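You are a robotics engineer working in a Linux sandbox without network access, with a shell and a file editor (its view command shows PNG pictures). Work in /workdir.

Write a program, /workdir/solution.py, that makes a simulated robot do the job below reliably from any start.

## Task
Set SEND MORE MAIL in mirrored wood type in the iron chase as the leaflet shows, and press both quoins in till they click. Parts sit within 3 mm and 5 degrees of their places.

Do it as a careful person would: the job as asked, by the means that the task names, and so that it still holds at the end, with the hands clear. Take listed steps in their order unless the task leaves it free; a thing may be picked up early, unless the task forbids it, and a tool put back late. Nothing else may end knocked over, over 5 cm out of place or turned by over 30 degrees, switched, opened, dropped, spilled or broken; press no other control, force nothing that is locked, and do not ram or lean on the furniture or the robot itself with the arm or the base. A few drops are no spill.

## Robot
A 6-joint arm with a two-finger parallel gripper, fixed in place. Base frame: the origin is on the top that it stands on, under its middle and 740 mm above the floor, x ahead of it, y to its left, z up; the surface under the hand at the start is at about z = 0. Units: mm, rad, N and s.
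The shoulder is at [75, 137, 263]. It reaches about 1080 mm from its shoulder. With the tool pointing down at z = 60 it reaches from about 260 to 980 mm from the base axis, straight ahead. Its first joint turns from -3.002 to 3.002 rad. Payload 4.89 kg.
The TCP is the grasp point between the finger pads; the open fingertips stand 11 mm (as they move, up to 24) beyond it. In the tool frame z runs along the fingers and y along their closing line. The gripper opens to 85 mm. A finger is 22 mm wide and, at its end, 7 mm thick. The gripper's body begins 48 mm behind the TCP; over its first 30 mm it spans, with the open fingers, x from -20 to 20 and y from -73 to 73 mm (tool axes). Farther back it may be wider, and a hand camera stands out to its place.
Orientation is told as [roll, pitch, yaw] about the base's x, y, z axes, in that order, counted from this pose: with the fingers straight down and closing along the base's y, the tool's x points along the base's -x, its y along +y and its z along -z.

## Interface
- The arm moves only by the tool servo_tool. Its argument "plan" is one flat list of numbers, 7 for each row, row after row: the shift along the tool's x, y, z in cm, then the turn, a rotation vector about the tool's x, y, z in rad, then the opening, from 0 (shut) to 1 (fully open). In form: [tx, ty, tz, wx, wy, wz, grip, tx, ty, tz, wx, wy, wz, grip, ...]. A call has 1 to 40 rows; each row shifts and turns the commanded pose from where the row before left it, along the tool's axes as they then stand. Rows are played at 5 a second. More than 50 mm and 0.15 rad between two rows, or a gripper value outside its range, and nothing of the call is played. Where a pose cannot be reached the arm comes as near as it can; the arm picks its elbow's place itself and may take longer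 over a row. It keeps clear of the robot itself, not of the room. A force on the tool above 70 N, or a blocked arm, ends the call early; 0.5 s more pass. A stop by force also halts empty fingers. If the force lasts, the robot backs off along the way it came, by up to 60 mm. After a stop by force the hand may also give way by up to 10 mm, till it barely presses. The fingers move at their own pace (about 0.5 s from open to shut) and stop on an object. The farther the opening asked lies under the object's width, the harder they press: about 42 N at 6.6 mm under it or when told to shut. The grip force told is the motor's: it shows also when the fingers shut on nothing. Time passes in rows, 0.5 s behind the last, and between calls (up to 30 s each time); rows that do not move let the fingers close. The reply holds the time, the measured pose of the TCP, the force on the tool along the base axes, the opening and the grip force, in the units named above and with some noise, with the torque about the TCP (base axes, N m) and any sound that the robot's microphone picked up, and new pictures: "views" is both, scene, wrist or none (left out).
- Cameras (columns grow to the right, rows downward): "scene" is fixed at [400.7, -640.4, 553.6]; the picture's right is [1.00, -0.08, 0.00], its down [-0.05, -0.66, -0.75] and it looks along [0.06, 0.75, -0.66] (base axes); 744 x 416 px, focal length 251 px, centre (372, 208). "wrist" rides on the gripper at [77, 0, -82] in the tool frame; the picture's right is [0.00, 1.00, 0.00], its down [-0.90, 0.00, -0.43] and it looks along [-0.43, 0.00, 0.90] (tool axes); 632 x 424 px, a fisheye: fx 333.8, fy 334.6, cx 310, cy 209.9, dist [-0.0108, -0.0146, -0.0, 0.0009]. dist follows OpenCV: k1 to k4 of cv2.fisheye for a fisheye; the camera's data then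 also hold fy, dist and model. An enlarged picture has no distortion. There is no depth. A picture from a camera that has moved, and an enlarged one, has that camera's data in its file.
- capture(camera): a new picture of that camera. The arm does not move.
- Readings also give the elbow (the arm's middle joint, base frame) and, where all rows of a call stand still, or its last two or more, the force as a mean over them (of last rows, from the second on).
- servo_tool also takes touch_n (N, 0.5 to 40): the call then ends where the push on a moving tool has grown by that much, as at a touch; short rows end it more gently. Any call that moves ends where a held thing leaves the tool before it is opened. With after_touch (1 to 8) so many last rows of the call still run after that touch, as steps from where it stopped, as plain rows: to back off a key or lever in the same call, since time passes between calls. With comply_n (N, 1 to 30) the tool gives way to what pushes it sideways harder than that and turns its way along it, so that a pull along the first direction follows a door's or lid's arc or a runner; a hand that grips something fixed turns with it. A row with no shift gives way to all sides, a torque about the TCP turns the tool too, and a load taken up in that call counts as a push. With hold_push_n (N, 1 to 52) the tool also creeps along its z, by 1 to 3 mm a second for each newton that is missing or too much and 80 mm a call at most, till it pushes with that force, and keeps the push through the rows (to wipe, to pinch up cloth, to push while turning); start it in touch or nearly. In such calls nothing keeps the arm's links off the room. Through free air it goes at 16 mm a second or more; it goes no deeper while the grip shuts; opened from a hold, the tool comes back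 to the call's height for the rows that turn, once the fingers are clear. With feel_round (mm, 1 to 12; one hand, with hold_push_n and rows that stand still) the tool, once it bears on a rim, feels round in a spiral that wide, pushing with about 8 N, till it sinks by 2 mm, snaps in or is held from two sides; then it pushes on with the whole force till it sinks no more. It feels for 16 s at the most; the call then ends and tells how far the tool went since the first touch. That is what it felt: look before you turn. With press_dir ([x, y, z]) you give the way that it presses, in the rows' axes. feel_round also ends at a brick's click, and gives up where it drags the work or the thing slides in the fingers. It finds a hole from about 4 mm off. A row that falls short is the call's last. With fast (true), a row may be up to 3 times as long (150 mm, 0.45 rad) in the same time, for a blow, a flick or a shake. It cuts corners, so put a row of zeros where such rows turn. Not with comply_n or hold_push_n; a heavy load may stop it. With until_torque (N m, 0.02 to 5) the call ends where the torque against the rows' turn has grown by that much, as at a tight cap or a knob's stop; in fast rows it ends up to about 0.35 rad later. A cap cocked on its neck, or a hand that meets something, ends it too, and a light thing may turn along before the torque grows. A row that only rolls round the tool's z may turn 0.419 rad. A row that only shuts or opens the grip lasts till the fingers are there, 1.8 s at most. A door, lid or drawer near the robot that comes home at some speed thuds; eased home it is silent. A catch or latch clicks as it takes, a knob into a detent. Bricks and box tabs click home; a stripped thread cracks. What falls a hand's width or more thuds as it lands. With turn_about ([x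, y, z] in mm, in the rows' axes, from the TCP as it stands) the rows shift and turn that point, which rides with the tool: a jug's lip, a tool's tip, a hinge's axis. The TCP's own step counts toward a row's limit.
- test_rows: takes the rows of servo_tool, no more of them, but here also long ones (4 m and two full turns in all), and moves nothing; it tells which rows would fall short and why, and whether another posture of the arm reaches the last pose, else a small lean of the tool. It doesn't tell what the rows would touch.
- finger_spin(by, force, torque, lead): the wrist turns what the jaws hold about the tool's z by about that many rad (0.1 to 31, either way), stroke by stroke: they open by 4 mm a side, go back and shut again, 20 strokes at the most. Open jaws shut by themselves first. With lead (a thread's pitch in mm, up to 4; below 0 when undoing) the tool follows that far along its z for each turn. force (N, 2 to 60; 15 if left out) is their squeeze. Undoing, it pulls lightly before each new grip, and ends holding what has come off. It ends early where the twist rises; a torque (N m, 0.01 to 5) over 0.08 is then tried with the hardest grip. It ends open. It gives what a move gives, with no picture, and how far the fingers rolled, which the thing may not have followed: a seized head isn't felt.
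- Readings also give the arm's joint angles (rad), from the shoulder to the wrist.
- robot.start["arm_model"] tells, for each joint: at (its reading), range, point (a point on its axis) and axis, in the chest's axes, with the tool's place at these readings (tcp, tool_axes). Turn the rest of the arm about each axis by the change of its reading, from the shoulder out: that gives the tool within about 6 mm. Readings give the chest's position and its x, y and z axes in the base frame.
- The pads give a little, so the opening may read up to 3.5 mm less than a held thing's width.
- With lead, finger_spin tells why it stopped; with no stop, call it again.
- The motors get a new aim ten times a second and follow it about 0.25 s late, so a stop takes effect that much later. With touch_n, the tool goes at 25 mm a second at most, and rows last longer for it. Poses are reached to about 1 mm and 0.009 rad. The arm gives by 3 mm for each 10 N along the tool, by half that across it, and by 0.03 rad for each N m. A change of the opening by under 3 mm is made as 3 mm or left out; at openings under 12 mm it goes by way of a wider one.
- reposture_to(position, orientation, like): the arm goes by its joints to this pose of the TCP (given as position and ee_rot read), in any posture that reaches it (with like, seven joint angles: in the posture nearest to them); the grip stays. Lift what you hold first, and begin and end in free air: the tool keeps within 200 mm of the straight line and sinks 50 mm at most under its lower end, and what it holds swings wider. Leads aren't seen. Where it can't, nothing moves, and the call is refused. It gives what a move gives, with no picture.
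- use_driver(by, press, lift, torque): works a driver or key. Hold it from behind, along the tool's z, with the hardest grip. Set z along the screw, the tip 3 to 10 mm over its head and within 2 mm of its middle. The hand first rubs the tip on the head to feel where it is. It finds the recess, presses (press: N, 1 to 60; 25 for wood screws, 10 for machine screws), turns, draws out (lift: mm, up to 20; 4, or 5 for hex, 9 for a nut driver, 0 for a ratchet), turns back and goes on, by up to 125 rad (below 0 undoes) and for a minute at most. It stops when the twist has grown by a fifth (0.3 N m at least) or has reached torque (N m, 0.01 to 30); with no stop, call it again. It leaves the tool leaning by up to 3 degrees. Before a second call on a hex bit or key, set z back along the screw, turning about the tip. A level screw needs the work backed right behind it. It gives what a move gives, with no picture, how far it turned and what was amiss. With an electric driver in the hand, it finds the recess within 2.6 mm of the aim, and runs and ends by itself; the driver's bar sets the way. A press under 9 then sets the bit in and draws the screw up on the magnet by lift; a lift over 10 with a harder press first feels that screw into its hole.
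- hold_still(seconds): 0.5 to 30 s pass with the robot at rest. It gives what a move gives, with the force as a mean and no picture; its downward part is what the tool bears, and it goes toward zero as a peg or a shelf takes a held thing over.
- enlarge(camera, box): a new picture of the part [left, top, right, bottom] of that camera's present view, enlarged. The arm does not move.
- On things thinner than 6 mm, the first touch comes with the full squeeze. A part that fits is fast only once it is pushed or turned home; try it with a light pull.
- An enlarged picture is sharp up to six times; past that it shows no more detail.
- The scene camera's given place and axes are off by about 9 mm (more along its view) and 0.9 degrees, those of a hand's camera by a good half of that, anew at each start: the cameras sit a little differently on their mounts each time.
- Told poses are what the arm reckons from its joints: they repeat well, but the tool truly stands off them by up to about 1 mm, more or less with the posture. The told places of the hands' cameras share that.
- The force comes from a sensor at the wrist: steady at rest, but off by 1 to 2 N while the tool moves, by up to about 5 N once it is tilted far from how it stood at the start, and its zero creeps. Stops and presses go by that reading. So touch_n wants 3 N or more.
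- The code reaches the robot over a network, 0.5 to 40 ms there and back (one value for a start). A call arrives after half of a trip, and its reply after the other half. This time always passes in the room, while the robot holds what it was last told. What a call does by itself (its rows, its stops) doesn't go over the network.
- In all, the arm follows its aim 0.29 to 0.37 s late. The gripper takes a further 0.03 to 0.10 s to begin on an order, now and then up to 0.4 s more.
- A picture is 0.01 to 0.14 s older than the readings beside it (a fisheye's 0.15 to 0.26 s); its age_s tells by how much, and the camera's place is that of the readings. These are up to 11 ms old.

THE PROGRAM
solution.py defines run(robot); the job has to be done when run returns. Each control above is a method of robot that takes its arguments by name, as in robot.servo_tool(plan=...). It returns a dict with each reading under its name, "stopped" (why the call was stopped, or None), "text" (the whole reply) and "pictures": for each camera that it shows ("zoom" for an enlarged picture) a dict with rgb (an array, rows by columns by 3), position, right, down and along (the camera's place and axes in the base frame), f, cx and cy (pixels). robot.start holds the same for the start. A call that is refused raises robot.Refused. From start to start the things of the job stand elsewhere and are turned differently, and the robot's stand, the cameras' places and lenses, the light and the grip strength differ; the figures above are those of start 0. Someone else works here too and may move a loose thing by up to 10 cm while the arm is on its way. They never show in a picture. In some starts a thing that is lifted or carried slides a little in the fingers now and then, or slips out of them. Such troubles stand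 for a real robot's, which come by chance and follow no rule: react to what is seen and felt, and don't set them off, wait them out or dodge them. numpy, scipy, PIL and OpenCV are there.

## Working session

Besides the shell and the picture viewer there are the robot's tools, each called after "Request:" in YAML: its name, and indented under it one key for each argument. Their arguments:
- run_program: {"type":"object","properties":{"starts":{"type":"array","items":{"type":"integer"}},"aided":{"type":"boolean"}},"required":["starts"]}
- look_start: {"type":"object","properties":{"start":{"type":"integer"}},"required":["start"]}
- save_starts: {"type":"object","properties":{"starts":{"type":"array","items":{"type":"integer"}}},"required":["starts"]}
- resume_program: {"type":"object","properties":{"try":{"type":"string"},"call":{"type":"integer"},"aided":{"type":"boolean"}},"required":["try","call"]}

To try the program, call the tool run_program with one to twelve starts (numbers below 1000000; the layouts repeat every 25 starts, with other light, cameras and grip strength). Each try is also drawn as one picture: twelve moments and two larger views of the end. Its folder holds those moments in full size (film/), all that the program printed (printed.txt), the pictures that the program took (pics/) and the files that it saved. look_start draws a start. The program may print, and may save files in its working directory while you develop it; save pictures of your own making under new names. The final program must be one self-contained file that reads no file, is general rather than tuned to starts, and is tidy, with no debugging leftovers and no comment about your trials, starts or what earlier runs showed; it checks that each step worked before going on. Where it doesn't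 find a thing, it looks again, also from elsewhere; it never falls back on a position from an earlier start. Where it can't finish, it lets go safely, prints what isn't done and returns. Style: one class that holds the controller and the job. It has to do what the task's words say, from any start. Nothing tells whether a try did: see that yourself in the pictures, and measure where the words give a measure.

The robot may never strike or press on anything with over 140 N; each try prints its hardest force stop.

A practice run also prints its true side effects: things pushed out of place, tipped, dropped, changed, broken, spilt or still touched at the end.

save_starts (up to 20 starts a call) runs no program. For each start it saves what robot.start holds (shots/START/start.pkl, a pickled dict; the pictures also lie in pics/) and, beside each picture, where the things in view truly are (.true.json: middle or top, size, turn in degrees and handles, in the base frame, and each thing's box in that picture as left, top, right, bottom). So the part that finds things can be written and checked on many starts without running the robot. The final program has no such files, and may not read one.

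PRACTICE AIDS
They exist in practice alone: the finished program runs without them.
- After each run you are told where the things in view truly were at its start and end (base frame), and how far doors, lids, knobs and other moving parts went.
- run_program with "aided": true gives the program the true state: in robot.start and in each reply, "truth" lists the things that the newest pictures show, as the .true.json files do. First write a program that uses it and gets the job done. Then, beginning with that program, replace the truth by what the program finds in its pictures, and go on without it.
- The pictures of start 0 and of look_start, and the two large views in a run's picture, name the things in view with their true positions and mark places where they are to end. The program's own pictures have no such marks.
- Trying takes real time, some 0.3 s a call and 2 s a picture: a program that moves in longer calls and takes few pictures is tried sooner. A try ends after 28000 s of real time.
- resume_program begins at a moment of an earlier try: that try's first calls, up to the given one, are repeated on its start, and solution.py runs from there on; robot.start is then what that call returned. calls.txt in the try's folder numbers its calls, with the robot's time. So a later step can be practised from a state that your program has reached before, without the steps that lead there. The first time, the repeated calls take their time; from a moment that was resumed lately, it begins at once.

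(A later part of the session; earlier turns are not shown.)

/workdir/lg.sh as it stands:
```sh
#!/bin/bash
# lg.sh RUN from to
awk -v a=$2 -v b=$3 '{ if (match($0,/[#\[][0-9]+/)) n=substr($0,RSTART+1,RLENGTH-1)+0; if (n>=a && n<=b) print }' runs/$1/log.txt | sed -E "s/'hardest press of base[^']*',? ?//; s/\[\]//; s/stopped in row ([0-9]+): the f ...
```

```bash
cd /workdir && ./lg.sh 051_start50 545 600 200
```

```text
 #545 t878 rows1 [1.3 -73.5 64. ] F [-0.1, 0.4, 0.0] op 16.8 29.9 
 #546 t879 rows1 [-0.2 -73.2 72.4] F [0.0, 0.9, -0.3] op 16.8 30.2 
 #547 t880 rows1 [0.1 -73.9 61.6] F [0.0, 0.1, 0.3] op 16.8 29.5 
 #548 t881 rows7 T [0.2 -73.7 56. ] F [0.6, 0.6, -0.1] op 16.8 30.5 ['STOP5
 #549 t882 rows1 [0.5 -73.7 64. ] F [0.3, 0.5, -0.6] op 16.8 29.4 
 #550 t883 rows1 [2. -73.8 73.1] F [0.3, 0.2, -0.4] op 16.8 30.5 
 #551 t884 rows1 [2.2 -74. 62.2] F [-0.1, 0.0, 0.5] op 16.8 30.1 
 #552 t885 rows7 T [1.5 -74.2 56.3] F [-0.9, -1.5, -0.8] op 16.8 30.4 ['STOP5
 #553 t886 rows1 [1.9 -73.7 64.4] F [-0.3, 0.8, -0.5] op 16.8 30.0 
 #554 t887 rows1 [-0.7 -73.6 72.8] F [0.0, 0.6, -0.3] op 16.8 30.1 
 #555 t888 rows1 [-0.2 -73.9 62.1] F [-0.1, 0.3, 0.4] op 16.8 30.3 
 #556 t889 rows7 T [-0.5 -73.8 57.8] F [0.4, 1.2, 0.3] op 16.8 30.4 ['STOP5
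 #557 t890 rows1 [-0.5 -73.9 65.9] F [0.3, 0.0, -0.6] op 16.8 30.5 
 #558 t891 rows1 [3.4 -73.5 72. ] F [0.0, 0.0, 0.4] op 16.8 30.4 
 #559 t892 rows1 [3.3 -73.7 61.3] F [0.0, 0.1, 0.2] op 16.8 30.3 
 #560 t893 rows7 T [3.4 -73.7 57.3] F [-0.3, -0.3, 1.3] op 16.8 30.5 ['STOP4
 #561 t894 rows1 [3.5 -73.5 65.6] F [0.1, 0.3, -0.5] op 16.8 30.4 
 #562 t895 rows1 [-1.8 -74. 72.9] F [0.3, 0.4, -0.7] op 16.8 30.5 
 #563 t896 rows1 [-1.6 -74.2 61.8] F [-0.1, 0.4, 0.3] op 16.8 30.2 
 #564 t897 rows7 T [-1.7 -73.9 57.6] F [-0.3, 0.6, 0.6] op 16.8 29.9 ['STOP4
 #565 t898 rows1 [-2. -73.8 65.9] F [-0.2, 0.3, -0.3] op 16.8 30.3 
 #566 t898 rows1 [4.4 -73.3 72.1] F [-0.3, 0.1, -0.2] op 16.8 31.0 
 #567 t899 rows1 [4.6 -73.3 61.9] F [-0.3, 0.2, 0.9] op 16.8 30.2 
 #568 t901 rows7 T [4.8 -73.6 57.3] F [-0.3, 0.1, 1.2] op 16.8 30.1 ['STOP4
 #569 t902 rows1 [3.9 -73.5 65.9] F [-0.3, 0.0, -0.4] op 16.8 30.3 
[569] TROUBLE the foot strip does not go into its gap
 #570 t903 rows3 [3.9 -73.6 65.7] F [-0.3, 0.2, -0.5] op 16.8 30.8 
 #571 t904 rows2 [3.8 -73.7 85.5] F [0.1, 0.4, -0.4] op 16.8 30.2 
[571] FILL 16 foot strip
 #572 t907 rows11 [-108.9 -133.1 85.1] F [0.0, 0.6, -0.1] op 16.8 30.3 
 #573 t909 rows9 [-209.5 16.9 71.5] F [0.1, 0.4, 0.1] op 16.8 30.6 
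 #574 t911 rows6 T [-209.9 17.3 45.1] F [-0.2, 0.5, 0.5] op 16.8 30.5 
 #575 t913 rows6 T [-209.7 17.3 35.6] F [-0.4, 0.8, 0.9] op 16.8 30.3 ['STOP6
 #576 t914 rows1 [-209.7 17.3 35.6] F [-0.5, 0.5, 0.7] op 30.7 0.2 
 #577 t915 rows2 [-209.7 17.3 35.6] F [-0.4, 0.6, 0.6] op 30.7 0.1 
[577] note foot strip at [-210.4 16.6 8. ] up [0. 0. 1.] yaw 45.3 q 0.00
 #578 t916 rows4 [-209.7 17.2 91.4] F [0.2, 0.3, -0.1] op 30.7 0.1 
[578] grip foot strip at [-210.4 16.6 8. ] up [0. 0. 1.] yaw 45.3 q 0.00 (array([-35.3, -0. , 0. , 54.4]), 0.0, np.float64(31.0), None) 0.1s
 #579 t918 rows5 [-210.5 16.9 90.9] F [0.2, 0.1, -0.4] op 30.7 0.1 
 #580 enlarge
[580] note foot strip at [-210.2 17. 8. ] up [0. 0. 1.] yaw 45.3 q 0.95
 #581 t919 rows1 [-210.4 16.4 62.7] F [-0.1, 0.0, 0.6] op 30.7 0.1 
 #582 t920 rows6 T [-210.6 16.7 35.4] F [0.1, 0.4, 0.1] op 30.7 0.1 
 #583 t922 rows1 [-210.6 16.7 35.5] F [0.1, 0.5, -0.1] op 16.8 30.6 
 #584 t923 rows2 [-210.6 16.7 35.5] F [0.1, 0.6, 0.4] op 16.8 30.4 
 #585 t924 rows3 [-210.4 16.9 71.4] F [0.0, -0.1, -0.3] op 16.8 30.2 
 #586 t927 rows11 [-110.2 -133.5 76.1] F [-0.3, -0.2, -0.3] op 16.8 30.1 
 #587 t929 rows8 [-0.7 -73.2 76.8] F [0.2, 0.0, 0.2] op 16.8 30.5 
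 #588 t930 rows1 [-0.5 -73.9 72.1] F [-0.2, 0.3, 0.4] op 16.8 30.1 
 #589 t930 rows1 [-0.6 -73.9 61.5] F [0.2, 0.1, 0.3] op 16.8 30.2 
 #590 t932 rows7 T [-0.4 -73.7 47.7] F [0.2, 0.0, -0.2] op 16.8 30.1 
 #591 t933 rows1 [-0.4 -73.7 47.7] F [0.2, -0.2, 0.9] op 20.8 0.1 
 #592 t934 rows2 [-0.3 -73.6 47.7] F [0.2, -0.3, 0.8] op 20.8 0.1 
 #593 t936 rows2 [-0.4 -73.7 64.9] F [-0.2, 0.2, -0.6] op 20.8 0.1 
 #594 t937 rows5 [-0.1 -80.2 61.6] F [-0.4, 0.7, 0.2] op 0.0 30.5 
 #595 t939 rows5 T [0. -80.9 45.9] F [-0.6, 0.0, 0.5] op 0.0 30.2 ['STOP5
 #596 t940 rows1 [-0.4 -80.2 46.1] F [0.8, 0.4, 2.7] op 0.0 30.6 
 #597 t941 rows4 T [-0. -68.5 46.1] F [0.7, -2.2, 3.8] op 0.0 30.6 
 #598 t942 rows1 [-0.4 -67.6 60.5] F [0.0, 0.6, 0.0] op 0.0 30.5 
[598] short None
 #599 t944 rows5 [0. -79.6 60.7] F [-0.8, 0.8, -0.1] op 0.0 30.7 
 #600 t945 rows5 T [0.3 -80. 41.2] F [0.1, 0.5, 1.1] op 0.0 30.5 
```

```bash
cd /workdir && ./lg.sh 051_start54 385 425 260; sed -n 507p runs/051_start54/log.txt; ./lg.sh 051_start50 515 545 200
```

```text
 #385 t683 rows2 [-385.9 52. 33.9] F [0.6, -0.5, 1.0] op 42.2 34.9 
 #386 t684 rows3 [-385.9 51.7 69.5] F [0.2, -0.3, -0.4] op 42.2 35.3 
 #387 t687 rows14 [-42. -44. 74.9] F [0.4, -0.5, -0.1] op 42.2 35.2 
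 #388 t689 rows6 T [-42.2 -44.3 45. ] F [0.9, -0.3, 0.1] op 42.2 35.3 
 #389 t691 rows4 T [-42.5 -44. 39.9] F [0.3, 0.0, 0.7] op 42.2 34.5 ['STOP4
 #390 t691 rows1 [-42.6 -44.2 41.5] F [0.1, -0.6, 0.2] op 42.2 35.1 
 #391 t694 rows10 T [-42.5 5. 40.8] F [0.8, -1.1, 0.2] op 42.2 34.6 
 #392 t696 rows8 T [-36.8 5.3 42.2] F [0.5, -1.7, -0.2] op 42.2 34.4 ['STOP6
 #393 t697 rows1 [-36.7 5.3 41. ] F [0.3, -1.0, 0.4] op 46.7 0.0 
 #394 t698 rows2 [-36.7 5.3 41.1] F [0.5, -0.5, 0.1] op 46.7 0.1 
 #395 t699 rows3 [-36.9 5.3 65.4] F [0.4, -0.7, -0.2] op 46.7 0.0 
 #396 t701 rows5 [-37.4 -31. 61.6] F [-0.1, -0.6, 0.9] op 0.0 33.7 
 #397 t702 rows5 T [-37.4 -30.9 41.2] F [0.3, -0.6, 0.3] op 0.0 34.1 
 #398 t705 rows12 T [-37. -14.9 41.2] F [1.5, -1.1, 0.2] op 0.0 34.2 ['STOP10
 #399 t706 rows1 [-37. -18. 41.4] F [0.3, -0.9, -0.1] op 0.0 33.8 
 #400 t706 rows1 [-36.7 -17.8 61.2] F [0.4, -0.7, -0.3] op 0.0 34.0 
[400] short 0.7
 #401 t708 rows6 [-90.1 18.3 85.4] F [0.5, -0.4, 0.2] op 0.0 34.5 
 #402 enlarge
[402] INSPECT E off [1.2 -0.3 0. ] yaw 0.0 q 0.83
[402] DRAG [-34.3 18.2 53.4] [3.5 0. 0. ] [-75.7 0. 0. -75.7]
 #403 t713 rows17 [-34.4 18.1 89. ] F [0.3, -1.0, 0.1] op 0.0 34.7 
 #404 t715 rows6 T [-34.5 18. 60.6] F [0.2, -1.1, 0.2] op 0.0 34.1 
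 #405 t717 rows6 T [-34.4 18.2 53.5] F [0.5, -0.5, 1.0] op 0.0 32.8 ['STOP6
 #406 t718 rows1 [-34.5 18.2 53.4] F [0.5, -0.7, 2.9] op 0.0 33.5 
 #407 t718 rows1 T [-31.8 18.1 53.6] F [0.5, -0.6, 0.1] op 0.0 34.1 ['stopped in row 1: the force on the tool passed its limit at 70 N (the readings are from after the stop); the c']
 #408 t720 rows2 [-32.5 18. 104.7] F [0.1, -0.6, 0.2] op 0.0 34.0 
 #409 t722 rows11 [17.1 -61.3 191. ] F [0.3, -0.5, 0.3] op 0.0 34.3 
 #410 enlarge
[410] check 0 S [-0.2 -0.1] 0.79
[410] check 1 E [0. 0.4] 0.8
[410] check 2 N [-0.4 0.6] 0.82
[410] check 3 D [-0.1 -0.3] 0.83
[410] check 4 reglet [-0.4 0.8] 0.88
[410] check 5 M [-0.2 -0.5] 0.77
[410] check 6 O [-0.4 0.1] 0.87
[410] check 7 R [0.1 -0.1] 0.78
[410] check 8 E [-0.1 0. ] 0.76
[410] FILL 9 reglet
[410] grip reglet at [121. -18.3 4.3] up [0. 1. 0.] yaw 68.9 q 0.89 (array([-55.3, -32.9, -20.2, -28.1]), np.float64(-0.9075712110370513), np.float64(30.0), array([261.5, -175.9, 57.6])) 0.6s
 #411 t727 rows16 [108.1 -50.3 70.9] F [-0.8, 1.2, 0.6] op 30.0 0.1 
 #412 enlarge
[412] note reglet at [119.9 -18.2 4.3] up [0. 1. 0.] yaw 69.1 q 0.99
 #413 t728 rows1 [113.6 -34.2 49.3] F [-0.5, 0.8, 0.8] op 30.0 0.1 
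 #414 t730 rows6 T [119.4 -18.6 27.5] F [-0.5, 1.7, 0.4] op 30.0 0.0 
 #415 t731 rows1 [119.3 -18.6 27.5] F [-0.4, 1.6, 0.4] op 16.0 29.7 
 #416 t732 rows2 [119.4 -18.6 27.5] F [-0.7, 1.5, 0.2] op 16.0 29.3 
 #417 t733 rows3 [119.4 -18.5 63.7] F [-0.7, 1.1, 0.0] op 16.0 30.5 
 #418 t738 rows21 [261.7 -176.2 93.6] F [2.3, -2.1, -1.6] op 16.0 29.6 
 #419 t740 rows6 T [261.1 -176.3 66.9] F [2.6, -2.5, -1.2] op 16.0 29.8 
 #420 t742 rows6 T [261.4 -175.9 57.6] F [2.9, -2.0, -0.8] op 16.0 29.9 ['STOP6
 #421 t743 rows1 [261.4 -175.9 57.5] F [2.6, -2.3, -1.3] op 30.0 0.1 
 #422 t744 rows2 [261.4 -175.9 57.6] F [2.8, -2.3, -1.1] op 30.0 0.0 
[422] note reglet at [245. -192.3 57. ] up [-1. 0. 0.] yaw -18.0 q 0.00
 #423 t745 rows4 [291.8 -145.4 90.9] F [3.2, -2.2, -1.8] op 30.0 0.1 
[423] grip reglet at [245. -192.3 57. ] up [-1. 0. 0.] yaw -18.0 q 0.00 (array([-62. , -16.3, 42.6, 66.7]), np.float64(-0.7853981633974483), np.float64(22.5), array([248.5, -184.1, 26.4])) 0.5s
 #424 t754 rows36 [204.6 -152.5 105.2] F [-0.8, 0.3, 0.0] op 22.8 0.1 
 #425 enlarge
[425] note reglet at [245.6 -191.8 57. ] up [-1. 0. 0.] yaw -18.0 q 0.87
   #407 t718 rows1 T [-31.8  18.1  53.6] F [0.5, -0.6, 0.1] op 0.0 34.1 ['stopped in row 1: the force on the tool passed its limit at 70 N (the readings are from after the stop); the c']
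 #515 t831 rows1 [120.3 -123.8 34.3] F [0.1, 0.3, 0.7] op 17.3 30.6 
 #516 t832 rows2 [120.3 -123.8 34.3] F [0.3, 0.3, 0.6] op 17.3 30.2 
 #517 t834 rows3 [120.7 -124. 70.6] F [0.2, 0.7, -0.2] op 16.8 30.3 
 #518 t836 rows9 [-56.8 -160.6 75. ] F [-0.1, 0.5, 0.6] op 16.8 30.5 
 #519 t838 rows8 [-57.8 -17.8 75.6] F [0.0, 0.0, 0.1] op 16.8 30.5 
 #520 t839 rows1 [-57.7 -18. 71.3] F [0.1, 0.1, 0.2] op 16.8 30.5 
 #521 t840 rows1 [-57.5 -17.8 65.6] F [0.1, 0.1, 0.2] op 16.8 30.5 
 #522 t842 rows9 T [-57.4 -17.8 47.8] F [-0.2, 0.8, 0.9] op 16.8 30.0 
 #523 t843 rows1 [-57.4 -17.8 47.7] F [-0.7, 0.7, 0.9] op 20.8 0.0 
 #524 t844 rows2 [-57.4 -17.8 47.7] F [-0.3, 0.6, 1.1] op 20.8 0.0 
 #525 t845 rows2 [-57.3 -17.8 65. ] F [-0.4, 0.3, 0.5] op 20.8 0.1 
 #526 t850 rows17 [-52.8 -73.4 60.7] F [-0.1, 0.4, 0.6] op 0.0 30.1 
 #527 t851 rows5 T [-52.9 -73.4 41. ] F [-0.2, 0.5, 0.5] op 0.0 30.3 
 #528 t854 rows11 T [-52.9 -59.4 41.4] F [0.6, -0.6, 0.3] op 0.0 30.5 ['STOP10
 #529 t854 rows1 [-53.4 -62. 41.2] F [-0.5, 0.5, 0.3] op 0.0 30.5 
 #530 t855 rows1 [-53.4 -62.3 60.9] F [0.2, 0.5, -0.4] op 0.0 30.2 
[530] short -0.1
 #531 t857 rows8 [-112.2 18.5 139.3] F [0.4, 0.5, 0.1] op 0.0 30.3 
 #532 enlarge
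[532] INSPECT side strip off [-0. 0.5 0. ] yaw -0.1 q 0.99
[532] FILL 16 foot strip
[532] grip foot strip at [233.6 -26.7 8. ] up [0. 0. 1.] yaw 84.5 q 0.83 (array([-4.5, 0. , 0. , 46. ]), 0.0, np.float64(31.0), None) 0.0s
 #533 t862 rows18 [233.6 -25.3 89.7] F [0.1, 0.4, 0.1] op 30.7 0.1 
 #534 enlarge
[534] note foot strip at [233.4 -25.8 8. ] up [0. 0. 1.] yaw 84.2 q 0.97
 #535 t863 rows1 [233.6 -25.2 62.5] F [0.4, 0.3, 0.6] op 30.7 0.1 
 #536 t865 rows6 T [233.4 -24.9 35.4] F [0.0, 0.4, 0.8] op 30.7 0.0 
 #537 t866 rows1 [233.4 -24.9 35.6] F [0.3, 0.2, 0.7] op 16.8 30.5 
 #538 t867 rows2 [233.4 -24.9 35.6] F [0.3, 0.4, 0.6] op 16.8 30.2 
 #539 t868 rows3 [233.1 -24.8 71.8] F [-0.2, -0.3, -0.7] op 16.8 30.6 
 #540 t872 rows17 [111.8 -133.6 76.8] F [-0.1, 0.4, 0.1] op 16.8 29.9 
 #541 t874 rows8 [1.6 -73.7 76.3] F [0.0, 0.7, 0.0] op 16.8 30.6 
 #542 t875 rows1 [1.7 -73.9 72.9] F [-0.3, 0.6, 0.0] op 16.8 30.6 
 #543 t876 rows1 [1.8 -73.9 61.7] F [-0.3, 0.4, 0.4] op 16.8 30.1 
 #544 t878 rows7 T [1.5 -74. 56.9] F [-0.4, 0.2, -0.3] op 16.8 29.9 ['STOP5
 #545 t878 rows1 [1.3 -73.5 64. ] F [-0.1, 0.4, 0.0] op 16.8 29.9 
```

```bash
cd /workdir && cat src/60_set.py
```

```text
    # ------------------------------------------------------------------ setting parts in the chase

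    def hold_at(self, x, y, bottom, axes):
        """Where the hand has to be for the held part to be above a place in the chase."""
        return self.in_chase(x, y, bottom + self.held.kind.half[2]) - axes @ self.held.centre

    def push(self, x, start, end, tips, astride=False):
        """Pushes towards the chase's head with the shut fingers' back, or with the sides of the spread ones.

        Fingers that come down on the part itself draw it along by its top instead.
        Returns where the leading face met resistance, or None.
        """
        along, choices = self.chase.axes[:, 1], []
        self.opening, lead = (60.0, PAD_HALF_WIDTH) if astride else (0.0, FINGERTIP)
        position = self.in_chase(x, start - lead, tips + tip_reach(self.opening))
        above = position + (TYPE_TOP + 8 - tips) * UP
        for sign in (1, -1):
            axes = tool_axes(sign * self.chase.axes[:, int(astride)])
            places = np.array([position, above, position + 30 * UP + (end - start) * along])
            room = self.slack(places, np.tile(axes, (3, 1, 1))).clip(max=[0, 4, 4]).sum()
            roll = abs(posture(position, axes).angles[3] - posture(self.position, self.axes).angles[3])
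            choices.append((room - 0.3 * roll, axes))
        self.travel(above, max(choices, key=lambda choice: choice[0])[1])
        met = None
        if self.move(position, step=4.0, touch_n=4.0):
            self.move(self.position - UP)
            self.move(self.position + 12 * along, step=4.0, touch_n=6.0)
        else:
            if self.move(self.position + (end - start) * along, step=2.0, touch_n=4.0):
                met = start + dot(self.measured()[0] - position, along)
            self.move(self.position - 3 * along)
        self.move(np.r_[self.position[:2], above[2]])
        return met

    def push_up(self, slot):
        """Pushes a part towards the chase's head. Returns how far short of its slot it was felt to stop, or None."""
        kind = slot.kind
        x, y, _ = self.local(self.forme[slot.number].centre)
        bump = (FINGER - FINGERTIP) * bool(kind.face)       # type stands high enough to meet the finger's thick part
        start = max(y - kind.half[1] - bump - 3.5, 2 * FINGERTIP + 2 - INNER[1])
        home = slot.centre[1] - kind.half[1] - bump
        if kind.name == "reglet":
            met = self.push(x, start, home + 7, BED + 2, astride=True)
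        else:
            limit = INNER[0] - PAD_HALF_WIDTH - 2.5
            met = self.push(np.clip(x + setting_way(kind).tips[0], -limit, limit), start, home + 7, RIM - 4.7)
        return None if met is None else home - met

    def nudge(self, slot, x, y=0.0):
        """Slides a part in the chase with the fingertips on its top."""
        part, shift = self.forme[slot.number], self.chase.axes @ [x, y, 0]
        pose = self.dragging_pose(part, self.fingertip_poses(part), shift)
        if pose is not None:
            self.drag(pose, shift)

    def set_in_line(self, slot, axes):
        """Lowers the held part at the foot of the chase, and stands it short of its slot against its neighbour."""
        x, y = slot.centre[0] - 6, slot.centre[1] - setting_way(slot.kind).short
        self.carry(self.hold_at(x, min(y, -43.0), TYPE_TOP + 12, axes), axes)
        self.move(self.position - (TYPE_TOP + 7 - BED) * UP, step=5.0, touch_n=3.0) or self.touch(-8 * UP)
        self.check_held()
        if self.local(self.held_part().centre)[2] > slot.centre[2] + 8:
            raise RuntimeError(f"the {slot.kind.name} does not go down to the bed")
        self.move(self.position + 1.5 * UP)
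        short = y - self.local(self.held_part().centre)[1]
        if short > 1 and self.move(self.position + short * self.chase.axes[:, 1], step=5.0, touch_n=5.0):
            self.check_held()
            raise RuntimeError(f"something is in the way of the {slot.kind.name}")
        self.touch(14 * self.chase.axes[:, 0])
        return self.release(5)

    def set_in_gap(self, slot, axes):
        """Lowers the held part into its gap as far as the fingers can go, feeling for the way, and lets it down."""
        way, name = setting_way(slot.kind), slot.kind.name
        x, y = slot.centre[0], slot.centre[1] - way.short
        tips = way.tips[2] + slot.kind.half[2]
        depth = max(RIM + 1.5 - tips, BED + 4)
        self.carry(self.hold_at(x, y, TYPE_TOP + 12, axes), axes)
        for aside in (0, -1, 1, -2, 2, -3, 3):
            place = (x, y + aside) if name == "quoin" else (x + aside, y)
            self.move(self.hold_at(*place, TYPE_TOP + 8, self.axes))
            self.move(self.hold_at(*place, TYPE_TOP + 2 if name == "side strip" else RIM + 4, self.axes))
            self.move(self.hold_at(*place, depth, self.axes), step=2.0, touch_n=3.0)
            self.check_held()
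            if self.local(self.held_part().centre)[2] - slot.kind.half[2] < depth + 5:
                return self.release(4)
            self.move(self.position + 8 * UP)
        raise RuntimeError(f"the {name} does not go into its gap")

    def in_slot(self, slot):
        return Record(kind=slot.kind, centre=self.in_chase(*slot.centre), axes=self.chase.axes)

    def offset(self, part, slot):
        """How far a part is off its slot, along and across the lines."""
        return (self.local(part.centre) - slot.centre)[:2]

    def is_boxed_in(self, slot):
        """Whether other parts are set between a slot and the chase's foot, or it lies at the foot itself."""
        return slot.kind.name == "quoin" or any(
            SLOTS[number].centre[1] < slot.centre[1] - slot.kind.half[1]
            and abs(SLOTS[number].centre[0] - slot.centre[0]) < SLOTS[number].kind.half[0] + slot.kind.half[0] - 1
            for number in self.forme)

    def misplacement(self, part, slot):
        """How badly a part sits: aside, short of its slot, or askew, as far as there is room for that."""
        x, y = self.offset(part, slot)
        askew = abs(yaw_of(self.chase.axes.T @ part.axes)) / 0.03
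        return abs(x) if self.is_boxed_in(slot) else max(abs(x), -y - 0.5, askew)

    def inspect(self, slot):
        """Looks at a slot from above. Returns the part that is there, or None."""
        expected = self.in_slot(slot)
        distance = 120 + 1.2 * slot.kind.radius
        near = expected.centre + (distance - 82) * UP - 55 * self.axes[:, 0], self.axes
        suits = self.axes[2, 2] < -0.99 and self.slack(*stack([near]))[0] > 5
        if not self.travel_to_any([near] if suits else self.vantages(expected.centre, distance + 30)):
            raise RuntimeError("there is no place to look into the chase from")
        view = self.zoom(points_of(expected), 20)
        canvas = self.forme_canvas(view, expected.centre + 8 * UP, 2 * slot.kind.radius + 60)
        found = refine_lying(canvas, expected, reach=3.2, tops_only=True)
        self.on_inspect(view, canvas, expected, found)
        return found if is_there(found) else None

    def forme_canvas(self, view, centre, size):
        """A canvas of the forme, in which wood that lies low is shaded and tinged by the type round it."""
        canvas = make_canvas(view, centre, size, FINE_STEP, self.chase.axes @ spin(0.3))
        canvas.matches["pale"] = np.maximum(canvas.matches["pale"], canvas.matches["wood"].clip(max=0.6))
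        canvas.matches["red"] = np.maximum(canvas.matches["red"], canvas.matches["dark"].clip(max=0.0))
        return canvas

    def on_inspect(self, *arguments):
        pass

    def settle(self, slot, short=None):
        """Makes sure that a part sits in its slot, and nudges it there. One that stays far off counts as astray."""
        for tolerance in (1.6, 2.0, 2.5, FAR_OFF):
            part = self.inspect(slot)
            if part is None:
                break
            self.forme[slot.number] = part
            if max(self.misplacement(part, slot), short or 0.0) < tolerance:
                return
            x = self.offset(part, slot)[0]
            if abs(x) >= tolerance:
                self.nudge(slot, -x - np.sign(x) * (slot.kind.name != "quoin"))
            if not self.is_boxed_in(slot):
                short = self.push_up(slot)
        self.unset(slot, "does not sit in its slot")

    def unset(self, slot, reason):
        """Gives up on a part where it sits, so that it is looked at anew and set again."""
        self.lose(Record(**vars(self.forme.pop(slot.number)), stuck=True), reason)

    def settle_by_touch(self, slot):
        """Like settle(), for the foot strip, which is hard to see on the dark bed."""
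        self.forme[slot.number] = self.in_slot(slot)
        for _ in range(5):
            short = self.push_up(slot)
            if short is not None and abs(short) < 2.6:
                return
        self.unset(slot, "does not lie against the type")

    def seat(self, slot):
        """Brings a part that stands on the bed short of its slot home."""
        if slot.kind.name == "foot strip":
            self.settle_by_touch(slot)
        else:
            self.settle(slot, None if self.is_boxed_in(slot) else self.push_up(slot))

    def set_part(self, slot):
        """Sets the held part in its slot."""
        name, axes, clicks = slot.kind.name, self.held.grip.end[1], self.clicks
        part = self.set_in_gap(slot, axes) if name == "quoin" or "strip" in name else self.set_in_line(slot, axes)
        self.forme[slot.number] = resting(part.kind, levelled(part.axes), part.centre, self.table + BED)
        self.move(np.r_[self.position[:2], self.table + TYPE_TOP + 12 + tip_reach(0)], step=10.0)
        self.seat(slot)
        if name == "quoin" and self.clicks > clicks:
            self.locked.add(slot.number)

    def doubtful_slots(self):
        """Looks over all that is set. Returns the slots whose parts seem to be out of place."""
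        if not self.travel_to_any(self.vantages(self.in_chase(0, 0, RIM), 270)):
            raise RuntimeError("there is no place to look at the forme from")
        view = self.zoom(self.in_chase(0, 0, RIM) + corners(np.r_[INNER, 5]) @ self.chase.axes.T, 12)
        canvas, doubtful = self.forme_canvas(view, self.in_chase(0, 0, RIM), 270), []
        for slot in [SLOTS[number] for number in sorted(self.forme) if SLOTS[number].kind.name != "foot strip"]:
            found = refine_lying(canvas, self.in_slot(slot), tops_only=True)
            self.on_check(view, slot, found)
            x, y = self.offset(found, slot)
            if not is_there(found) or abs(x) > 2.4 or y < -FAR_OFF and not self.is_boxed_in(slot):
                doubtful.append(slot)
        return doubtful

    def tidy_forme(self):
        for slot in self.doubtful_slots():
            self.settle(slot)

    def confirm_forme(self):
        """Looks at the locked forme, and touches it no more."""
        for slot in self.doubtful_slots():
            part = self.inspect(slot)
            if part is None or self.misplacement(part, slot) > 3.0:
                raise RuntimeError(f"the {slot.kind.name} seems to be out of place in the locked forme")

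    def on_check(self, *arguments):
        pass

    def press_quoin(self, slot):
        """Presses a quoin straight down, harder and harder, till it clicks. One that does not is set anew."""
        quoin = self.forme[slot.number]
        pose = self.dragging_pose(quoin, self.fingertip_poses(quoin), np.zeros(3))
        if pose is None:
            raise RuntimeError("a quoin cannot be reached")
        self.opening = 0.0
        self.travel(pose[0] + LIFT * UP, pose[1])
        self.move(pose[0] + 9 * UP)
        self.rest(2)
        clicks, zero, depth = self.clicks, np.array(self.reading["ft_force"]), 0.0
        self.touch(-11 * UP)
        while self.clicks == clicks and self.reading["ft_force"][2] - zero[2] < PRESS_FORCE and depth < 40:
            self.move(self.position + 0.15 * (self.reading["ft_force"] - zero) * [1, 1, 0] - 1.8 * UP)
            depth += 1.8
        self.move(self.position + (depth + LIFT) * UP, step=10.0)
        if self.clicks == clicks:
            self.unset(slot, "did not click")
        self.locked.add(slot.number)

    # ------------------------------------------------------------------ the job

    def advance(self, slot):
        """Takes the next step towards filling a slot."""
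        parts = [part for part in self.loose if part.kind is slot.kind]
        if self.held is not None:
            self.lay_down(*(self.landing(self.held, self.held.grip) or self.held.origin))
        elif self.lost is not None:
            lost, self.lost = self.lost, None
            near = lost.kind is slot.kind and np.abs(self.offset(lost, slot)).max() < 30 and not hasattr(lost, "stuck")
            if self.is_missing(lost.kind) and not (near and self.fell_into_line(slot)):
                self.look_for(lost.kind, lost.centre)
        elif not parts:
            self.check_surplus()
            if self.is_missing(slot.kind) and not self.fell_into_line(slot):
                self.look_for(slot.kind, self.chase.centre)
        else:
            self.bring_on(parts[-1], slot)

    def bring_on(self, part, slot):
        """Sets a loose part, or brings it to where and how it has to lie for that."""
        self.attempts += 1
        grip = self.choose_grip(part) if self.attempts % 4 else None      # three vain attempts call for a change
        if grip is None and self.is_in_line(part, slot):
            self.forget(part)
            self.forme[slot.number] = part
            self.seat(slot)
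        elif grip is None:
            self.drag_free(part)
        elif not self.pick(part, grip):
            return
        elif grip.landing is None:
            self.set_part(slot)
        else:
            self.lay_down(*grip.landing)

    def is_in_line(self, part, slot):
        """Whether a loose part stands on the bed so that it can be pushed into its slot."""
        x, y, z = self.local(part.centre) - slot.centre
        turned = min(np.linalg.norm(turn_vector(self.chase.axes.T @ part.axes @ alike)) for alike in part.kind.alike)
        return not is_askew(part) and turned < 0.25 and abs(x) < 16 and -40 < y < 4 and z < 2

    def fell_into_line(self, slot):
        """Seats a part that turns out to stand on the bed in line with its slot. Returns whether there is one."""
        found = self.inspect(slot)
        if found is None or found.quality < 0.55 or not self.is_in_line(found, slot) or not self.lies_flat(found):
            return False
        self.forme[slot.number] = found
        self.seat(slot)
        return True

    def lies_flat(self, part):
        """Feels on both halves of a part whether it is there, and no higher than it should be."""
        poses, axis = self.fingertip_poses(part), part.kind.half.argmax()
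        if not len(poses.spots):
            return False
        self.opening = 0.0
        for side in (0.4, -0.4):
            best = np.argmin(poses.effort + np.abs(poses.spots @ part.axes[:, axis] - side * part.kind.half[axis]))
            self.travel(poses.positions[best] + LIFT * UP, poses.axes[best])
            self.move(poses.positions[best] + 9 * UP, step=5.0, touch_n=3.0) or self.touch(-14 * UP)
            height = self.measured()[0][2] - poses.positions[best][2]
            self.move(self.position + LIFT * UP)
            if not -2.0 < height < 2.8:
                return False
        return True

    def get_clear(self):
        """Lifts the hand out of whatever it is among, and takes note if it has lost its part."""
        self.rest(3)
        try:
            self.check_held()
        except RuntimeError:
            pass
        for _ in range(4):
            if self.slack(self.position[None], self.axes[None])[0] > 8 or self.position[2] > self.table + 130:
                break
            self.move(self.position + 20 * (UP if self.held else unit(UP - self.axes[:, 2])), step=10.0)

    def persist(self, step, *arguments, times=3):
        """Does a step, and begins it anew after a mishap."""
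        for attempt in range(1, times + 1):
            try:
                return step(*arguments)
            except Exception as trouble:
                self.on_trouble(trouble)
                self.get_clear()
                if attempt == times:
                    raise

    def on_trouble(self, trouble):
        pass

    def fill(self, slot):
        """Fetches a part for a slot, turns it upright if need be, and sets it."""
        for _ in range(8):
            if slot.number in self.forme:
                return
            self.advance(slot)
        if slot.number not in self.forme:
            raise RuntimeError(f"the {slot.kind.name} could not be set")

    def compose(self):
        """Sets what is not yet set in the leaflet's order, checks it, and presses the quoins home."""
        for slot in SLOTS:
            if slot.number not in self.forme:
                self.persist(self.fill, slot, times=8)
                if slot.number in LINE_ENDS:
                    self.nudge(slot, 3.5)
                    self.tidy_forme()
        if not self.locked:
            self.tidy_forme()
        for slot in SLOTS:
            if slot.kind.name == "quoin" and slot.number not in self.locked:
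                self.press_quoin(slot)

    def let_go(self):
        """Lowers a part that is still held onto whatever lies under it, and leaves it there."""
        if self.held is not None:
            self.move(self.position - (points_of(self.held_part())[:, 2].min() - self.table + 2) * UP,
                      step=4.0, touch_n=3.0)
            self.release(10)
            self.move(self.position - HOVER * self.axes[:, 2], step=15.0)

    def withdraw(self):
        """Lifts the hand clear of everything."""
        self.get_clear()
        self.travel_to_any([(np.r_[self.position[:2], max(self.position[2], height)], self.axes)
                            for height in (250, 180, 120)])

    def work(self):
        """Does the job, or as much of it as it can."""
        job = self.get_bearings, self.calibrate, self.make_room, self.find_parts, self.compose, self.confirm_forme
        for steps in (job, [self.let_go], [self.put_stands_back], [self.withdraw]):
            try:
                for step in steps:
                    self.persist(step)
            except Exception as trouble:
                print(f"Not done: {trouble}.")
        unset = [slot.kind.name for slot in SLOTS if slot.number not in self.forme]
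        if unset or len(self.locked) < 2:
            print(f"Not set: {', '.join(unset) or 'nothing'}. Quoins pressed home: {len(self.locked)} of 2.")
        else:
            print("The forme is set, and both quoins have clicked home.")
```

```bash
cd /workdir && cat src/50_handle.py
```

```text
    # ------------------------------------------------------------------ choosing grips

    def approachable(self, grips):
        """Those of the grips that the open hand can reach and lift from, the best first."""
        kept = []
        for opening in {grip.opening for grip in grips}:
            group = [grip for grip in grips if grip.opening == opening]
            positions, axes = stack([(grip.position, grip.axes) for grip in group])
            fingers = axes[..., 2]
            room = np.min([self.slack(positions + shift, axes, opening, laden=False) - needed for shift, needed in
                           ((0, 0), (-20 * fingers, 0), (-HOVER * fingers, 3), (LIFT * UP, 1))], axis=0)
            effort = np.abs(posture(positions, axes).angles[:, 3] - posture(self.position, self.axes).angles[3])
            kept += [(grip.cost + 0.03 * roll, grip) for grip, spare, roll in zip(group, room, effort) if spare >= 0]
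        return [grip for _, grip in sorted(kept, key=lambda entry: entry[0])]

    def setting_grips(self, part):
        """The upright grips by which a part can go straight into the next slot for its kind."""
        slot = min((slot for slot in SLOTS if slot.kind is part.kind), key=lambda slot: slot.number in self.forme)
        way, grips = setting_way(slot.kind), []
        for alike, sign, spare in product(part.kind.alike, (1, -1), (14, 7)):
            axes = part.axes @ alike
            if axes[2, 2] > 0.9:
                local = tool_axes(sign * np.eye(3)[1 - way.closing])
                offset = way.tips + tip_reach(way.width) * UP
                end = self.in_chase(*(slot.centre + offset + [0, -way.short, 26])), self.chase.axes @ local
                grips.append(Record(position=part.centre + axes @ offset, axes=axes @ local, width=way.width,
                                    opening=max(way.width, 2 * part.kind.half[way.closing]) + spare,
                                    part_axes=axes, cost=1 / spare, end=end, end_pitch=0.0))
        if not grips:
            return []
        ends = stack([grip.end for grip in grips])
        starts = stack([(grip.position, grip.axes) for grip in grips])
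        room = np.minimum(self.slack(*ends, way.width + 6, laden=False, but=part),
                          30 + self.slack(ends[0] - 26 * UP, ends[1], 0.0, laden=False))
        for grip, roll in zip(grips, np.abs(posture(*ends).angles - posture(*starts).angles)[:, 3]):
            grip.cost += 0.03 * roll
        return self.approachable([grip for grip, spare in zip(grips, room) if spare > 0])

    def shifting_grips(self, part, flip):
        """Grips by which a part can be laid down elsewhere, as it lies or a quarter turn nearer to upright."""
        kind, grips = part.kind, []
        level = levelled(part.axes)
        floor, top = np.sort(points_of(part)[:, 2])[[0, -1]]
        pad = np.array([(x, 0, -back) for x in np.linspace(-10, 10, 9) for back in np.arange(1.0, 30, 2.5)])
        pitches = np.radians([45, 55, 62, 38, -38] if flip else [0, 12, 25, 38, 50, 60, -15, -30])
        for closing, sign, pitch in product(range(4 - len(kind.blocks)), (1, -1), pitches):
            width = 2 * kind.half[closing]
            if abs(part.axes[2, closing]) > 0.5 or width > 60:
                continue
            side = unit(np.cross(UP, sign * part.axes[:, closing]))
            axes = tool_axes(side, pitch)
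            end_pitch = pitch - flip * np.sign(pitch) * PI / 2 + turn_vector(level @ part.axes.T) @ axes[:, 1]
            up = part.axes.T @ axes @ tool_axes(side, end_pitch)[2]
            if flip and flips_needed(kind, up) >= flips_needed(kind, level[2]):
                continue
            balls = np.concatenate(hand_balls(width))
            length = np.abs(side @ part.axes) @ kind.half
            heights = floor + TIP_CLEARANCE + PAD_HALF_WIDTH * abs(np.sin(pitch)) + np.array([0, 4, 8])
            if top - floor > 60 or is_askew(part):
                heights = np.r_[heights, part.centre[2] + np.array([-8, -3, 2, 10, 30])]
            for along, tip_height in product(np.linspace(-length, length, 9 if length > 30 else 13), heights):
                tip = np.r_[(part.centre + along * side)[:2], tip_height]
                touching = (tip + pad @ axes.T - part.centre) @ part.axes
                touching = touching[(np.abs(touching) < kind.half).all(axis=1)]
                position = tip - tip_reach(width) * axes[:, 2]
                clearance = ((position + balls[:, :3] @ axes.T - part.centre) @ part.axes @ up - balls[:, 3]).min()
                if len(touching) >= 5 and clearance > (kind.corners @ up).min() + TIP_CLEARANCE - 0.4:
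                    cost = (6 / len(touching) + np.linalg.norm(touching.mean(axis=0)) / 50 + 0.6 * (pitch < 0)
                            + 0.8 * max(abs(pitch), abs(end_pitch)))
                    grips += [Record(position=position, axes=axes, width=width, opening=width + spare,
                                     part_axes=part.axes, end_pitch=end_pitch, cost=cost + 3 / spare)
                              for spare in (14, 8)]
        return self.approachable(grips)

    def next_grips(self, part):
        """The grips that bring a part that lies level nearer to being set."""
        if flips_needed(part.kind, part.axes[2]):
            return self.shifting_grips(part, flip=True)
        return self.setting_grips(part)

    def landing(self, held, grip):
        """A hand pose that lays a held part on a free spot of the table from where it can go on, or None."""
        outline = cv2.convexHull(np.float32(self.spread + [self.chase.centre[:2]]))
        spots = level_grid(self.chase.centre, yaw_of(self.chase.axes), (1000, 700), 35).reshape(-1, 3)
        spots = spots[[cv2.pointPolygonTest(outline, (x, y), True) > 10 for x, y, _ in spots]]
        room = np.min([box_distance(spots, *box) for box in self.obstacles()] + [self.stand_distance(spots)]
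                      + [np.linalg.norm(spots - place, axis=1) - 60 for place in self.shunned], axis=0)
        way = np.linalg.norm(spots - grip.position, axis=1) + np.linalg.norm(spots - self.chase.centre, axis=1)
        cost = way / 6 + np.abs(np.linalg.norm(spots, axis=1) - 640) / 3 - 2 * room.clip(max=110)
        axes = np.array([tool_axes(heading(yaw), grip.end_pitch) for yaw in np.arange(16) * PI / 8])
        for spot in [spots[k] for k in np.argsort(cost) if room[k] > 35][:25]:
            lying = [resting(held.kind, levelled(tool @ held.axes), spot, self.table) for tool in axes]
            positions = np.array([part.centre for part in lying]) - axes @ held.centre
            spare = np.min([self.slack(positions + shift, axes, grip.width + 14, laden=False) - needed
                            for shift, needed in ((6 * UP, 5), (-HOVER * axes[..., 2], 8), (LIFT * UP, 8))], axis=0)
            angles = posture(positions, axes).angles
            effort = np.abs(angles - posture(grip.position, grip.axes).angles).sum(axis=1) + np.abs(angles[:, 2])
            for k in [k for k in np.argsort(effort) if spare[k] > 0][:5]:
                if self.clearance(outline_of(lying[k])) > 15 and self.next_grips(lying[k]):
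                    return positions[k], axes[k]
        return None

    def clearance(self, points, but=None):
        """How near a set of points, or each of several sets, comes to anything on the table."""
        distances = [box_distance(points, *box) for box in self.obstacles(but)] + [self.stand_distance(points)]
        return np.min(distances, axis=(0, -1))

    def choose_grip(self, part, shift=0.0, to_set=True):
        """The grip to take a part by, were it shifted, with the pose to lay it down in unless it can go
        straight into its slot. None if there is no such grip."""
        upright = not flips_needed(part.kind, levelled(part.axes)[2])
        loose, others = self.loose, [other for other in self.loose if other is not part]
        part = moved(part, shift)
        try:
            self.loose = others + [part]
            for grip in self.setting_grips(part)[:1] if to_set and upright and not is_askew(part) else []:
                return Record(**vars(grip), landing=None)
            for flip in (True, False)[upright:]:
                self.loose = others + [part]
                for grip in self.shifting_grips(part, flip)[:12:4]:
                    self.loose = others
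                    landing = self.landing(in_hand(part, grip), grip)
                    if landing is not None:
                        return Record(**vars(grip), landing=landing)
            return None
        finally:
            self.loose = loose

    # ------------------------------------------------------------------ handling parts

    def pick(self, part, grip):
        """Goes over a part, looks at it again, and lifts it. Returns whether the grip still suited it."""
        self.opening = grip.opening
        self.travel(grip.position - HOVER * grip.axes[:, 2], grip.axes)
        found = self.look_again(part)
        rotation = found.axes @ part.axes.T
        position, axes = found.centre + rotation @ (grip.position - part.centre), rotation @ grip.axes
        unchanged = found.kind is part.kind and np.linalg.norm(turn_vector(rotation)) < 0.3
        if not unchanged or self.slack(position[None], axes[None])[0] < -2:
            return False
        self.move(position - 27 * axes[:, 2], axes)
        if self.move(position, step=5.0, touch_n=5.0):
            self.lose(found, "or something beside it was in the way of the fingers")
        self.set_opening(max(grip.width - 9, 0.0))
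        self.rest(2)
        self.forget(found)
        misfits = np.abs(2 * part.kind.half - self.reading["opening"])
        closing = np.abs(axes[:, 1] @ found.axes).argmax()
        if part.kind.name in BLANKS and misfits.min() < min(misfits[closing], 1.5):
            self.set_opening(grip.opening)          # its sides look alike, but the fingers tell them apart
            rolled = turn(found.axes[:, 3 - closing - misfits.argmin()], PI / 2) @ found.axes
            self.note(resting(part.kind, rolled, found.centre, points_of(found)[:, 2].min()))
            return False
        if not -3.5 < self.reading["opening"] - grip.width < 1.5:
            self.set_opening(grip.opening)
            self.lose(found, "was not gripped properly")
        position, axes = self.measured()
        self.held = Record(kind=part.kind, centre=(found.centre - position) @ axes * [1, 0, 1],
                           axes=grip.axes.T @ grip.part_axes, opening=self.reading["opening"], grip=grip,
                           origin=(position, axes), baulked=False)
        self.move(self.position + LIFT * UP, step=15.0)
        self.check_held()
        self.attempts = self.searches = 0
        return True

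    def held_part(self):
        """Where the held part is in the room."""
        position, axes = self.measured()
        return Record(kind=self.held.kind, centre=position + axes @ self.held.centre, axes=axes @ self.held.axes)

    def check_held(self):
        if self.held is not None and self.reading["opening"] < self.held.opening - 3:
            part, self.held = self.held_part(), None
            self.lose(part, "slipped out of the fingers")

    def carry(self, position, axes):
        """Carries the held part to a pose, round the chase's foot rather than over what is set."""
        start, end = self.local(self.held_part().centre), self.local(position + axes @ self.held.centre)
        side, foot = OUTER + 30
        first, last = (np.r_[place[0].clip(-side, side), -foot, max(start[2], end[2])] for place in (start, end))
        edge = min((SLOTS[number].centre[1] for number in self.forme), default=np.inf) - 30

        def exposure(stops):
            x, y, _ = np.concatenate([np.linspace(a, b, int(np.linalg.norm(b - a) / 4))
                                      for a, b in zip([start, *stops], [*stops, end])]).T
            return np.sum(0.05 + ((np.abs(x) < OUTER[0] + 5) & (y > edge))) + 3 * len(stops)

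        for stop in min(([], [first], [last], [first, last]), key=exposure):
            poses = [(self.in_chase(*stop) - turned @ self.held.centre, turned) for turned in (axes, self.axes)]
            self.travel_to_any([pose for pose, room in zip(poses, self.slack(*stack(poses))) if room > 4])
            self.check_held()
        self.travel(position, axes)
        self.check_held()

    def release(self, spare):
        """Opens the fingers by a little. Returns the part, as it was held."""
        self.check_held()
        part, opening = self.held_part(), self.held.opening + spare
        self.held = None
        self.set_opening(opening)
        self.rest(2)
        return part

    def lay_down(self, position, axes):
        """Lays the held part on the table and draws the hand back.

        If it meets something too early in two places, it has slid in the fingers and stands on the table.
        """
        self.carry(position + LIFT * UP, axes)
        early = self.move(position + 9 * UP, step=5.0, touch_n=4.0)
        self.check_held()
        if early and not self.held.baulked:
            self.held.baulked = True
            self.shunned.append(self.held_part().centre * [1, 1, 0])
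            raise RuntimeError(f"something was in the way of the {self.held.kind.name}")
        if not early:
            self.touch(-12 * UP)
        part = self.release(14)
        self.note(resting(part.kind, levelled(part.axes), part.centre, self.table))
        self.move(self.position - HOVER * self.axes[:, 2], step=15.0)
        if early:
            self.lose(self.loose[-1], "has slid in the fingers")

    def fingertip_poses(self, part):
        """The poses in which the shut fingertips can lie on a part's top: where, and at what effort."""
        level = np.argsort(np.abs(part.axes[2]))
        normal = part.axes[:, level[2]] * np.sign(part.axes[2, level[2]])
        top = part.centre + normal * ((points_of(part) - part.centre) @ normal).max()
        reaches = [(k, share * (part.kind.half[k] - 4)) for k in level[:2] for share in (0.5, 1.0)]
        spots = np.array([0 * UP] + [sign * length * part.axes[:, k] for k, length in reaches for sign in (1, -1)])
        grid = np.array(list(product([posture(top, TOOL_DOWN).angles[0]], (0, 0.25, -0.25, -0.5, 0.5, 0.65, 0.8, 0.95),
                                     (0, 0.3, -0.3, 0.6, -0.6), np.linspace(-PI, PI, 9)[1:-1])))
        towards_chase = posture(top, tool_axes(self.chase.axes[:, 0])).angles[3]
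        grid[:, 3] += (towards_chase + PI / 8) % (PI / 4) - PI / 8 if self.floor_at(top) > self.table else 0
        axes, fingers = axes_at(grid), hand_balls(0.0)[0]
        balls = fingers[:, :3] @ axes.transpose(0, 2, 1) - fingers[:, 3:] * UP
        lowest = balls[..., 2] < balls[..., 2].min(axis=1, keepdims=True) + 0.5
        contacts = (balls * lowest[..., None]).sum(axis=1) / lowest.sum(axis=1, keepdims=True)
        effort = np.abs(grid[:, 1:3]) @ [5, 7] + 0.1 * np.abs(grid[:, 3] - posture(self.position, self.axes).angles[3])
        effort += 1.2 * (lowest.sum(axis=1) == 1)                       # a fingertip's corner slips off easily
        spot, turned = np.indices((len(spots), len(grid))).reshape(2, -1)
        positions, axes = top + spots[spot] - contacts[turned], axes[turned]
        room = np.minimum(*(self.slack(positions + height * UP, axes, 0.0, but=part) for height in (1, LIFT)))
        effort = effort[turned] + 0.1 * np.linalg.norm(spots[spot], axis=1) - 0.2 * room.clip(max=5)
        return Record(positions=positions[room > 0], axes=axes[room > 0], spots=spots[spot][room > 0],
                      effort=effort[room > 0])

    def dragging_pose(self, part, poses, shift):
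        """The best of the fingertip poses for taking a part along by a shift, or None."""
        aside = np.linalg.norm(np.cross(poses.spots, unit(shift)), axis=1)
        chance = self.searches * self.random.random(len(aside))         # a pose that lost the part is not repeated
        order = np.argsort(poses.effort + 0.2 * aside + chance)[:120]
        for group in np.split(order, [15]):
            if len(group):
                room = np.min([self.slack(poses.positions[group] + offset, poses.axes[group], 0.0, but=part)
                               for offset in (UP + shift / 2, UP + shift, LIFT * UP + shift)], axis=0)
                for best in group[room > 0]:
                    return poses.positions[best], poses.axes[best]
        return None

    def drag(self, pose, shift):
        """Rests the shut fingertips lightly on a part, and slides it along under them. Returns how far they went."""
        self.opening = 0.0
        self.travel(pose[0] + LIFT * UP, pose[1])
        if (self.move(pose[0] + 7 * UP, step=5.0, touch_n=3.0) or self.touch(-12 * UP)) not in (None, NO_ROOM):
            self.move(self.position - UP)
            self.move(self.position + shift, step=4.0, touch_n=6.0)
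        self.move(self.position + (LIFT + 15) * UP)
        return (self.position - pose[0]) * [1, 1, 0]

    def drag_free(self, part):
        """Slides a part that cannot be gripped where it lies to where it has more room, or is nearer."""
        shifts = np.concatenate([length * heading(yaw_of(self.chase.axes) + np.arange(16) * PI / 8)
                                 for length in (12, 22, 40, 70, 110, 160)])
        outline = outline_of(part)
        outline[:, 2] = outline[:, 2].clip(min=outline[:, 2].min() + 4)
        room = self.clearance(outline + (np.linspace(0, 1, 21)[:, None, None] * shifts)[:, :, None], but=part)
        beyond = (np.abs(np.linalg.norm(part.centre + shifts, axis=1) - 620) - 200).clip(0)
        cost = np.linalg.norm(shifts, axis=1) / 5 + beyond / 6 - room[-1].clip(max=30)
        passable = [shifts[k] for k in np.argsort(cost) if room[1:, k].min() > min(room[0, k] - 0.5, 3)]
        poses = self.fingertip_poses(part)
        options = [(self.dragging_pose(part, poses, shift), shift) for shift in passable]
        options = [option for option in options if option[0] is not None]
        promising = next((option for option in options[:50]
                          if is_askew(part) or self.choose_grip(part, 0.85 * option[1])), None)
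        if promising is None and self.make_way(part):
            return
        if not options:
            self.lose(part, "can be neither gripped nor slid")
        pose, shift = promising or options[self.random.integers(len(options))]
        part.studied, shift = False, self.drag(pose, shift)
        self.forget(part)
        self.note(moved(part, shift))
        if is_askew(part):
            self.lose(self.loose[-1], "has to be looked at anew")
        self.look_again(self.loose[-1])

    def move_aside(self, part):
        grip = self.choose_grip(part, to_set=False)
        if grip is None:
            raise RuntimeError(f"the {part.kind.name} lies in the way of a leaflet stand")
        if self.pick(part, grip):
            self.lay_down(*grip.landing)

    def stand_shifts(self, part):
        """The least shifts of the stands, away from the robot or back, that let the arm get at a part."""
        base = posture(part.centre, TOOL_DOWN).angles[0]
        axes = axes_at(np.array(list(product([base], (0, 0.25, 0.45, 0.6, 0.75, 0.9), (-0.25, 0, 0.25), [0]))))
        centres, radii, works = arm_balls(part.centre - 15 * axes[..., 2], axes)
        away = -np.sign(self.local(SHOULDER)[0]) * self.chase.axes[:, 0]
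        wanted, choices, costs = self.wariness + self.random.uniform(20, 35), [], []
        for stand in self.stands:
            shifts = [distance * away for distance in range(-380, 381, 20)
                      if dot(stand.home - stand.centre, away) - 15 < distance
                      < STAND_RANGE - dot(stand.centre - self.chase.centre, away)]
            shifts = [0 * away] + [shift for shift in shifts if self.shoulder_room(moved(stand, shift)) > 10]
            room = np.array([np.minimum((stand_distance(centres - shift, stand) - radii).min(axis=1),
                                        stand_distance(part.centre - shift, stand) - 50) for shift in shifts])
            cost = np.linalg.norm(shifts, axis=1)[:, None] + 20 * (wanted - room).clip(0)
            choices.append(np.array(shifts)[cost.argmin(axis=0)])
            costs.append(cost.min(axis=0))
        best = np.argmin(np.sum(costs, axis=0) + 1e4 * ~works)
        return [shifts[best] for shifts in choices]

    def make_way(self, part):
        """Takes a step towards having the stands out of the arm's way to a part. Returns whether they were in it."""
        moves = [(stand, shift) for stand, shift in zip(self.stands, self.stand_shifts(part)) if shift.any()]
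        for stand, shift in moves:
            places = [moved(stand, share * shift) for share in (0.3, 0.6, 1.0)]
            self.shunned += [places[-1].centre + stand.axes @ [x, y, 0]
                             for x in range(-210, 211, 70) for y in (30, 150)]
            for other in self.loose:
                gaps = [stand_distance(outline_of(other), place).min() for place in [stand] + places]
                if other is not part and min(gaps) < min(12, gaps[0] - 2):
                    self.move_aside(other)
                    return True
        for stand, shift in moves:
            self.slide_stand(stand, shift)
        return bool(moves)
```

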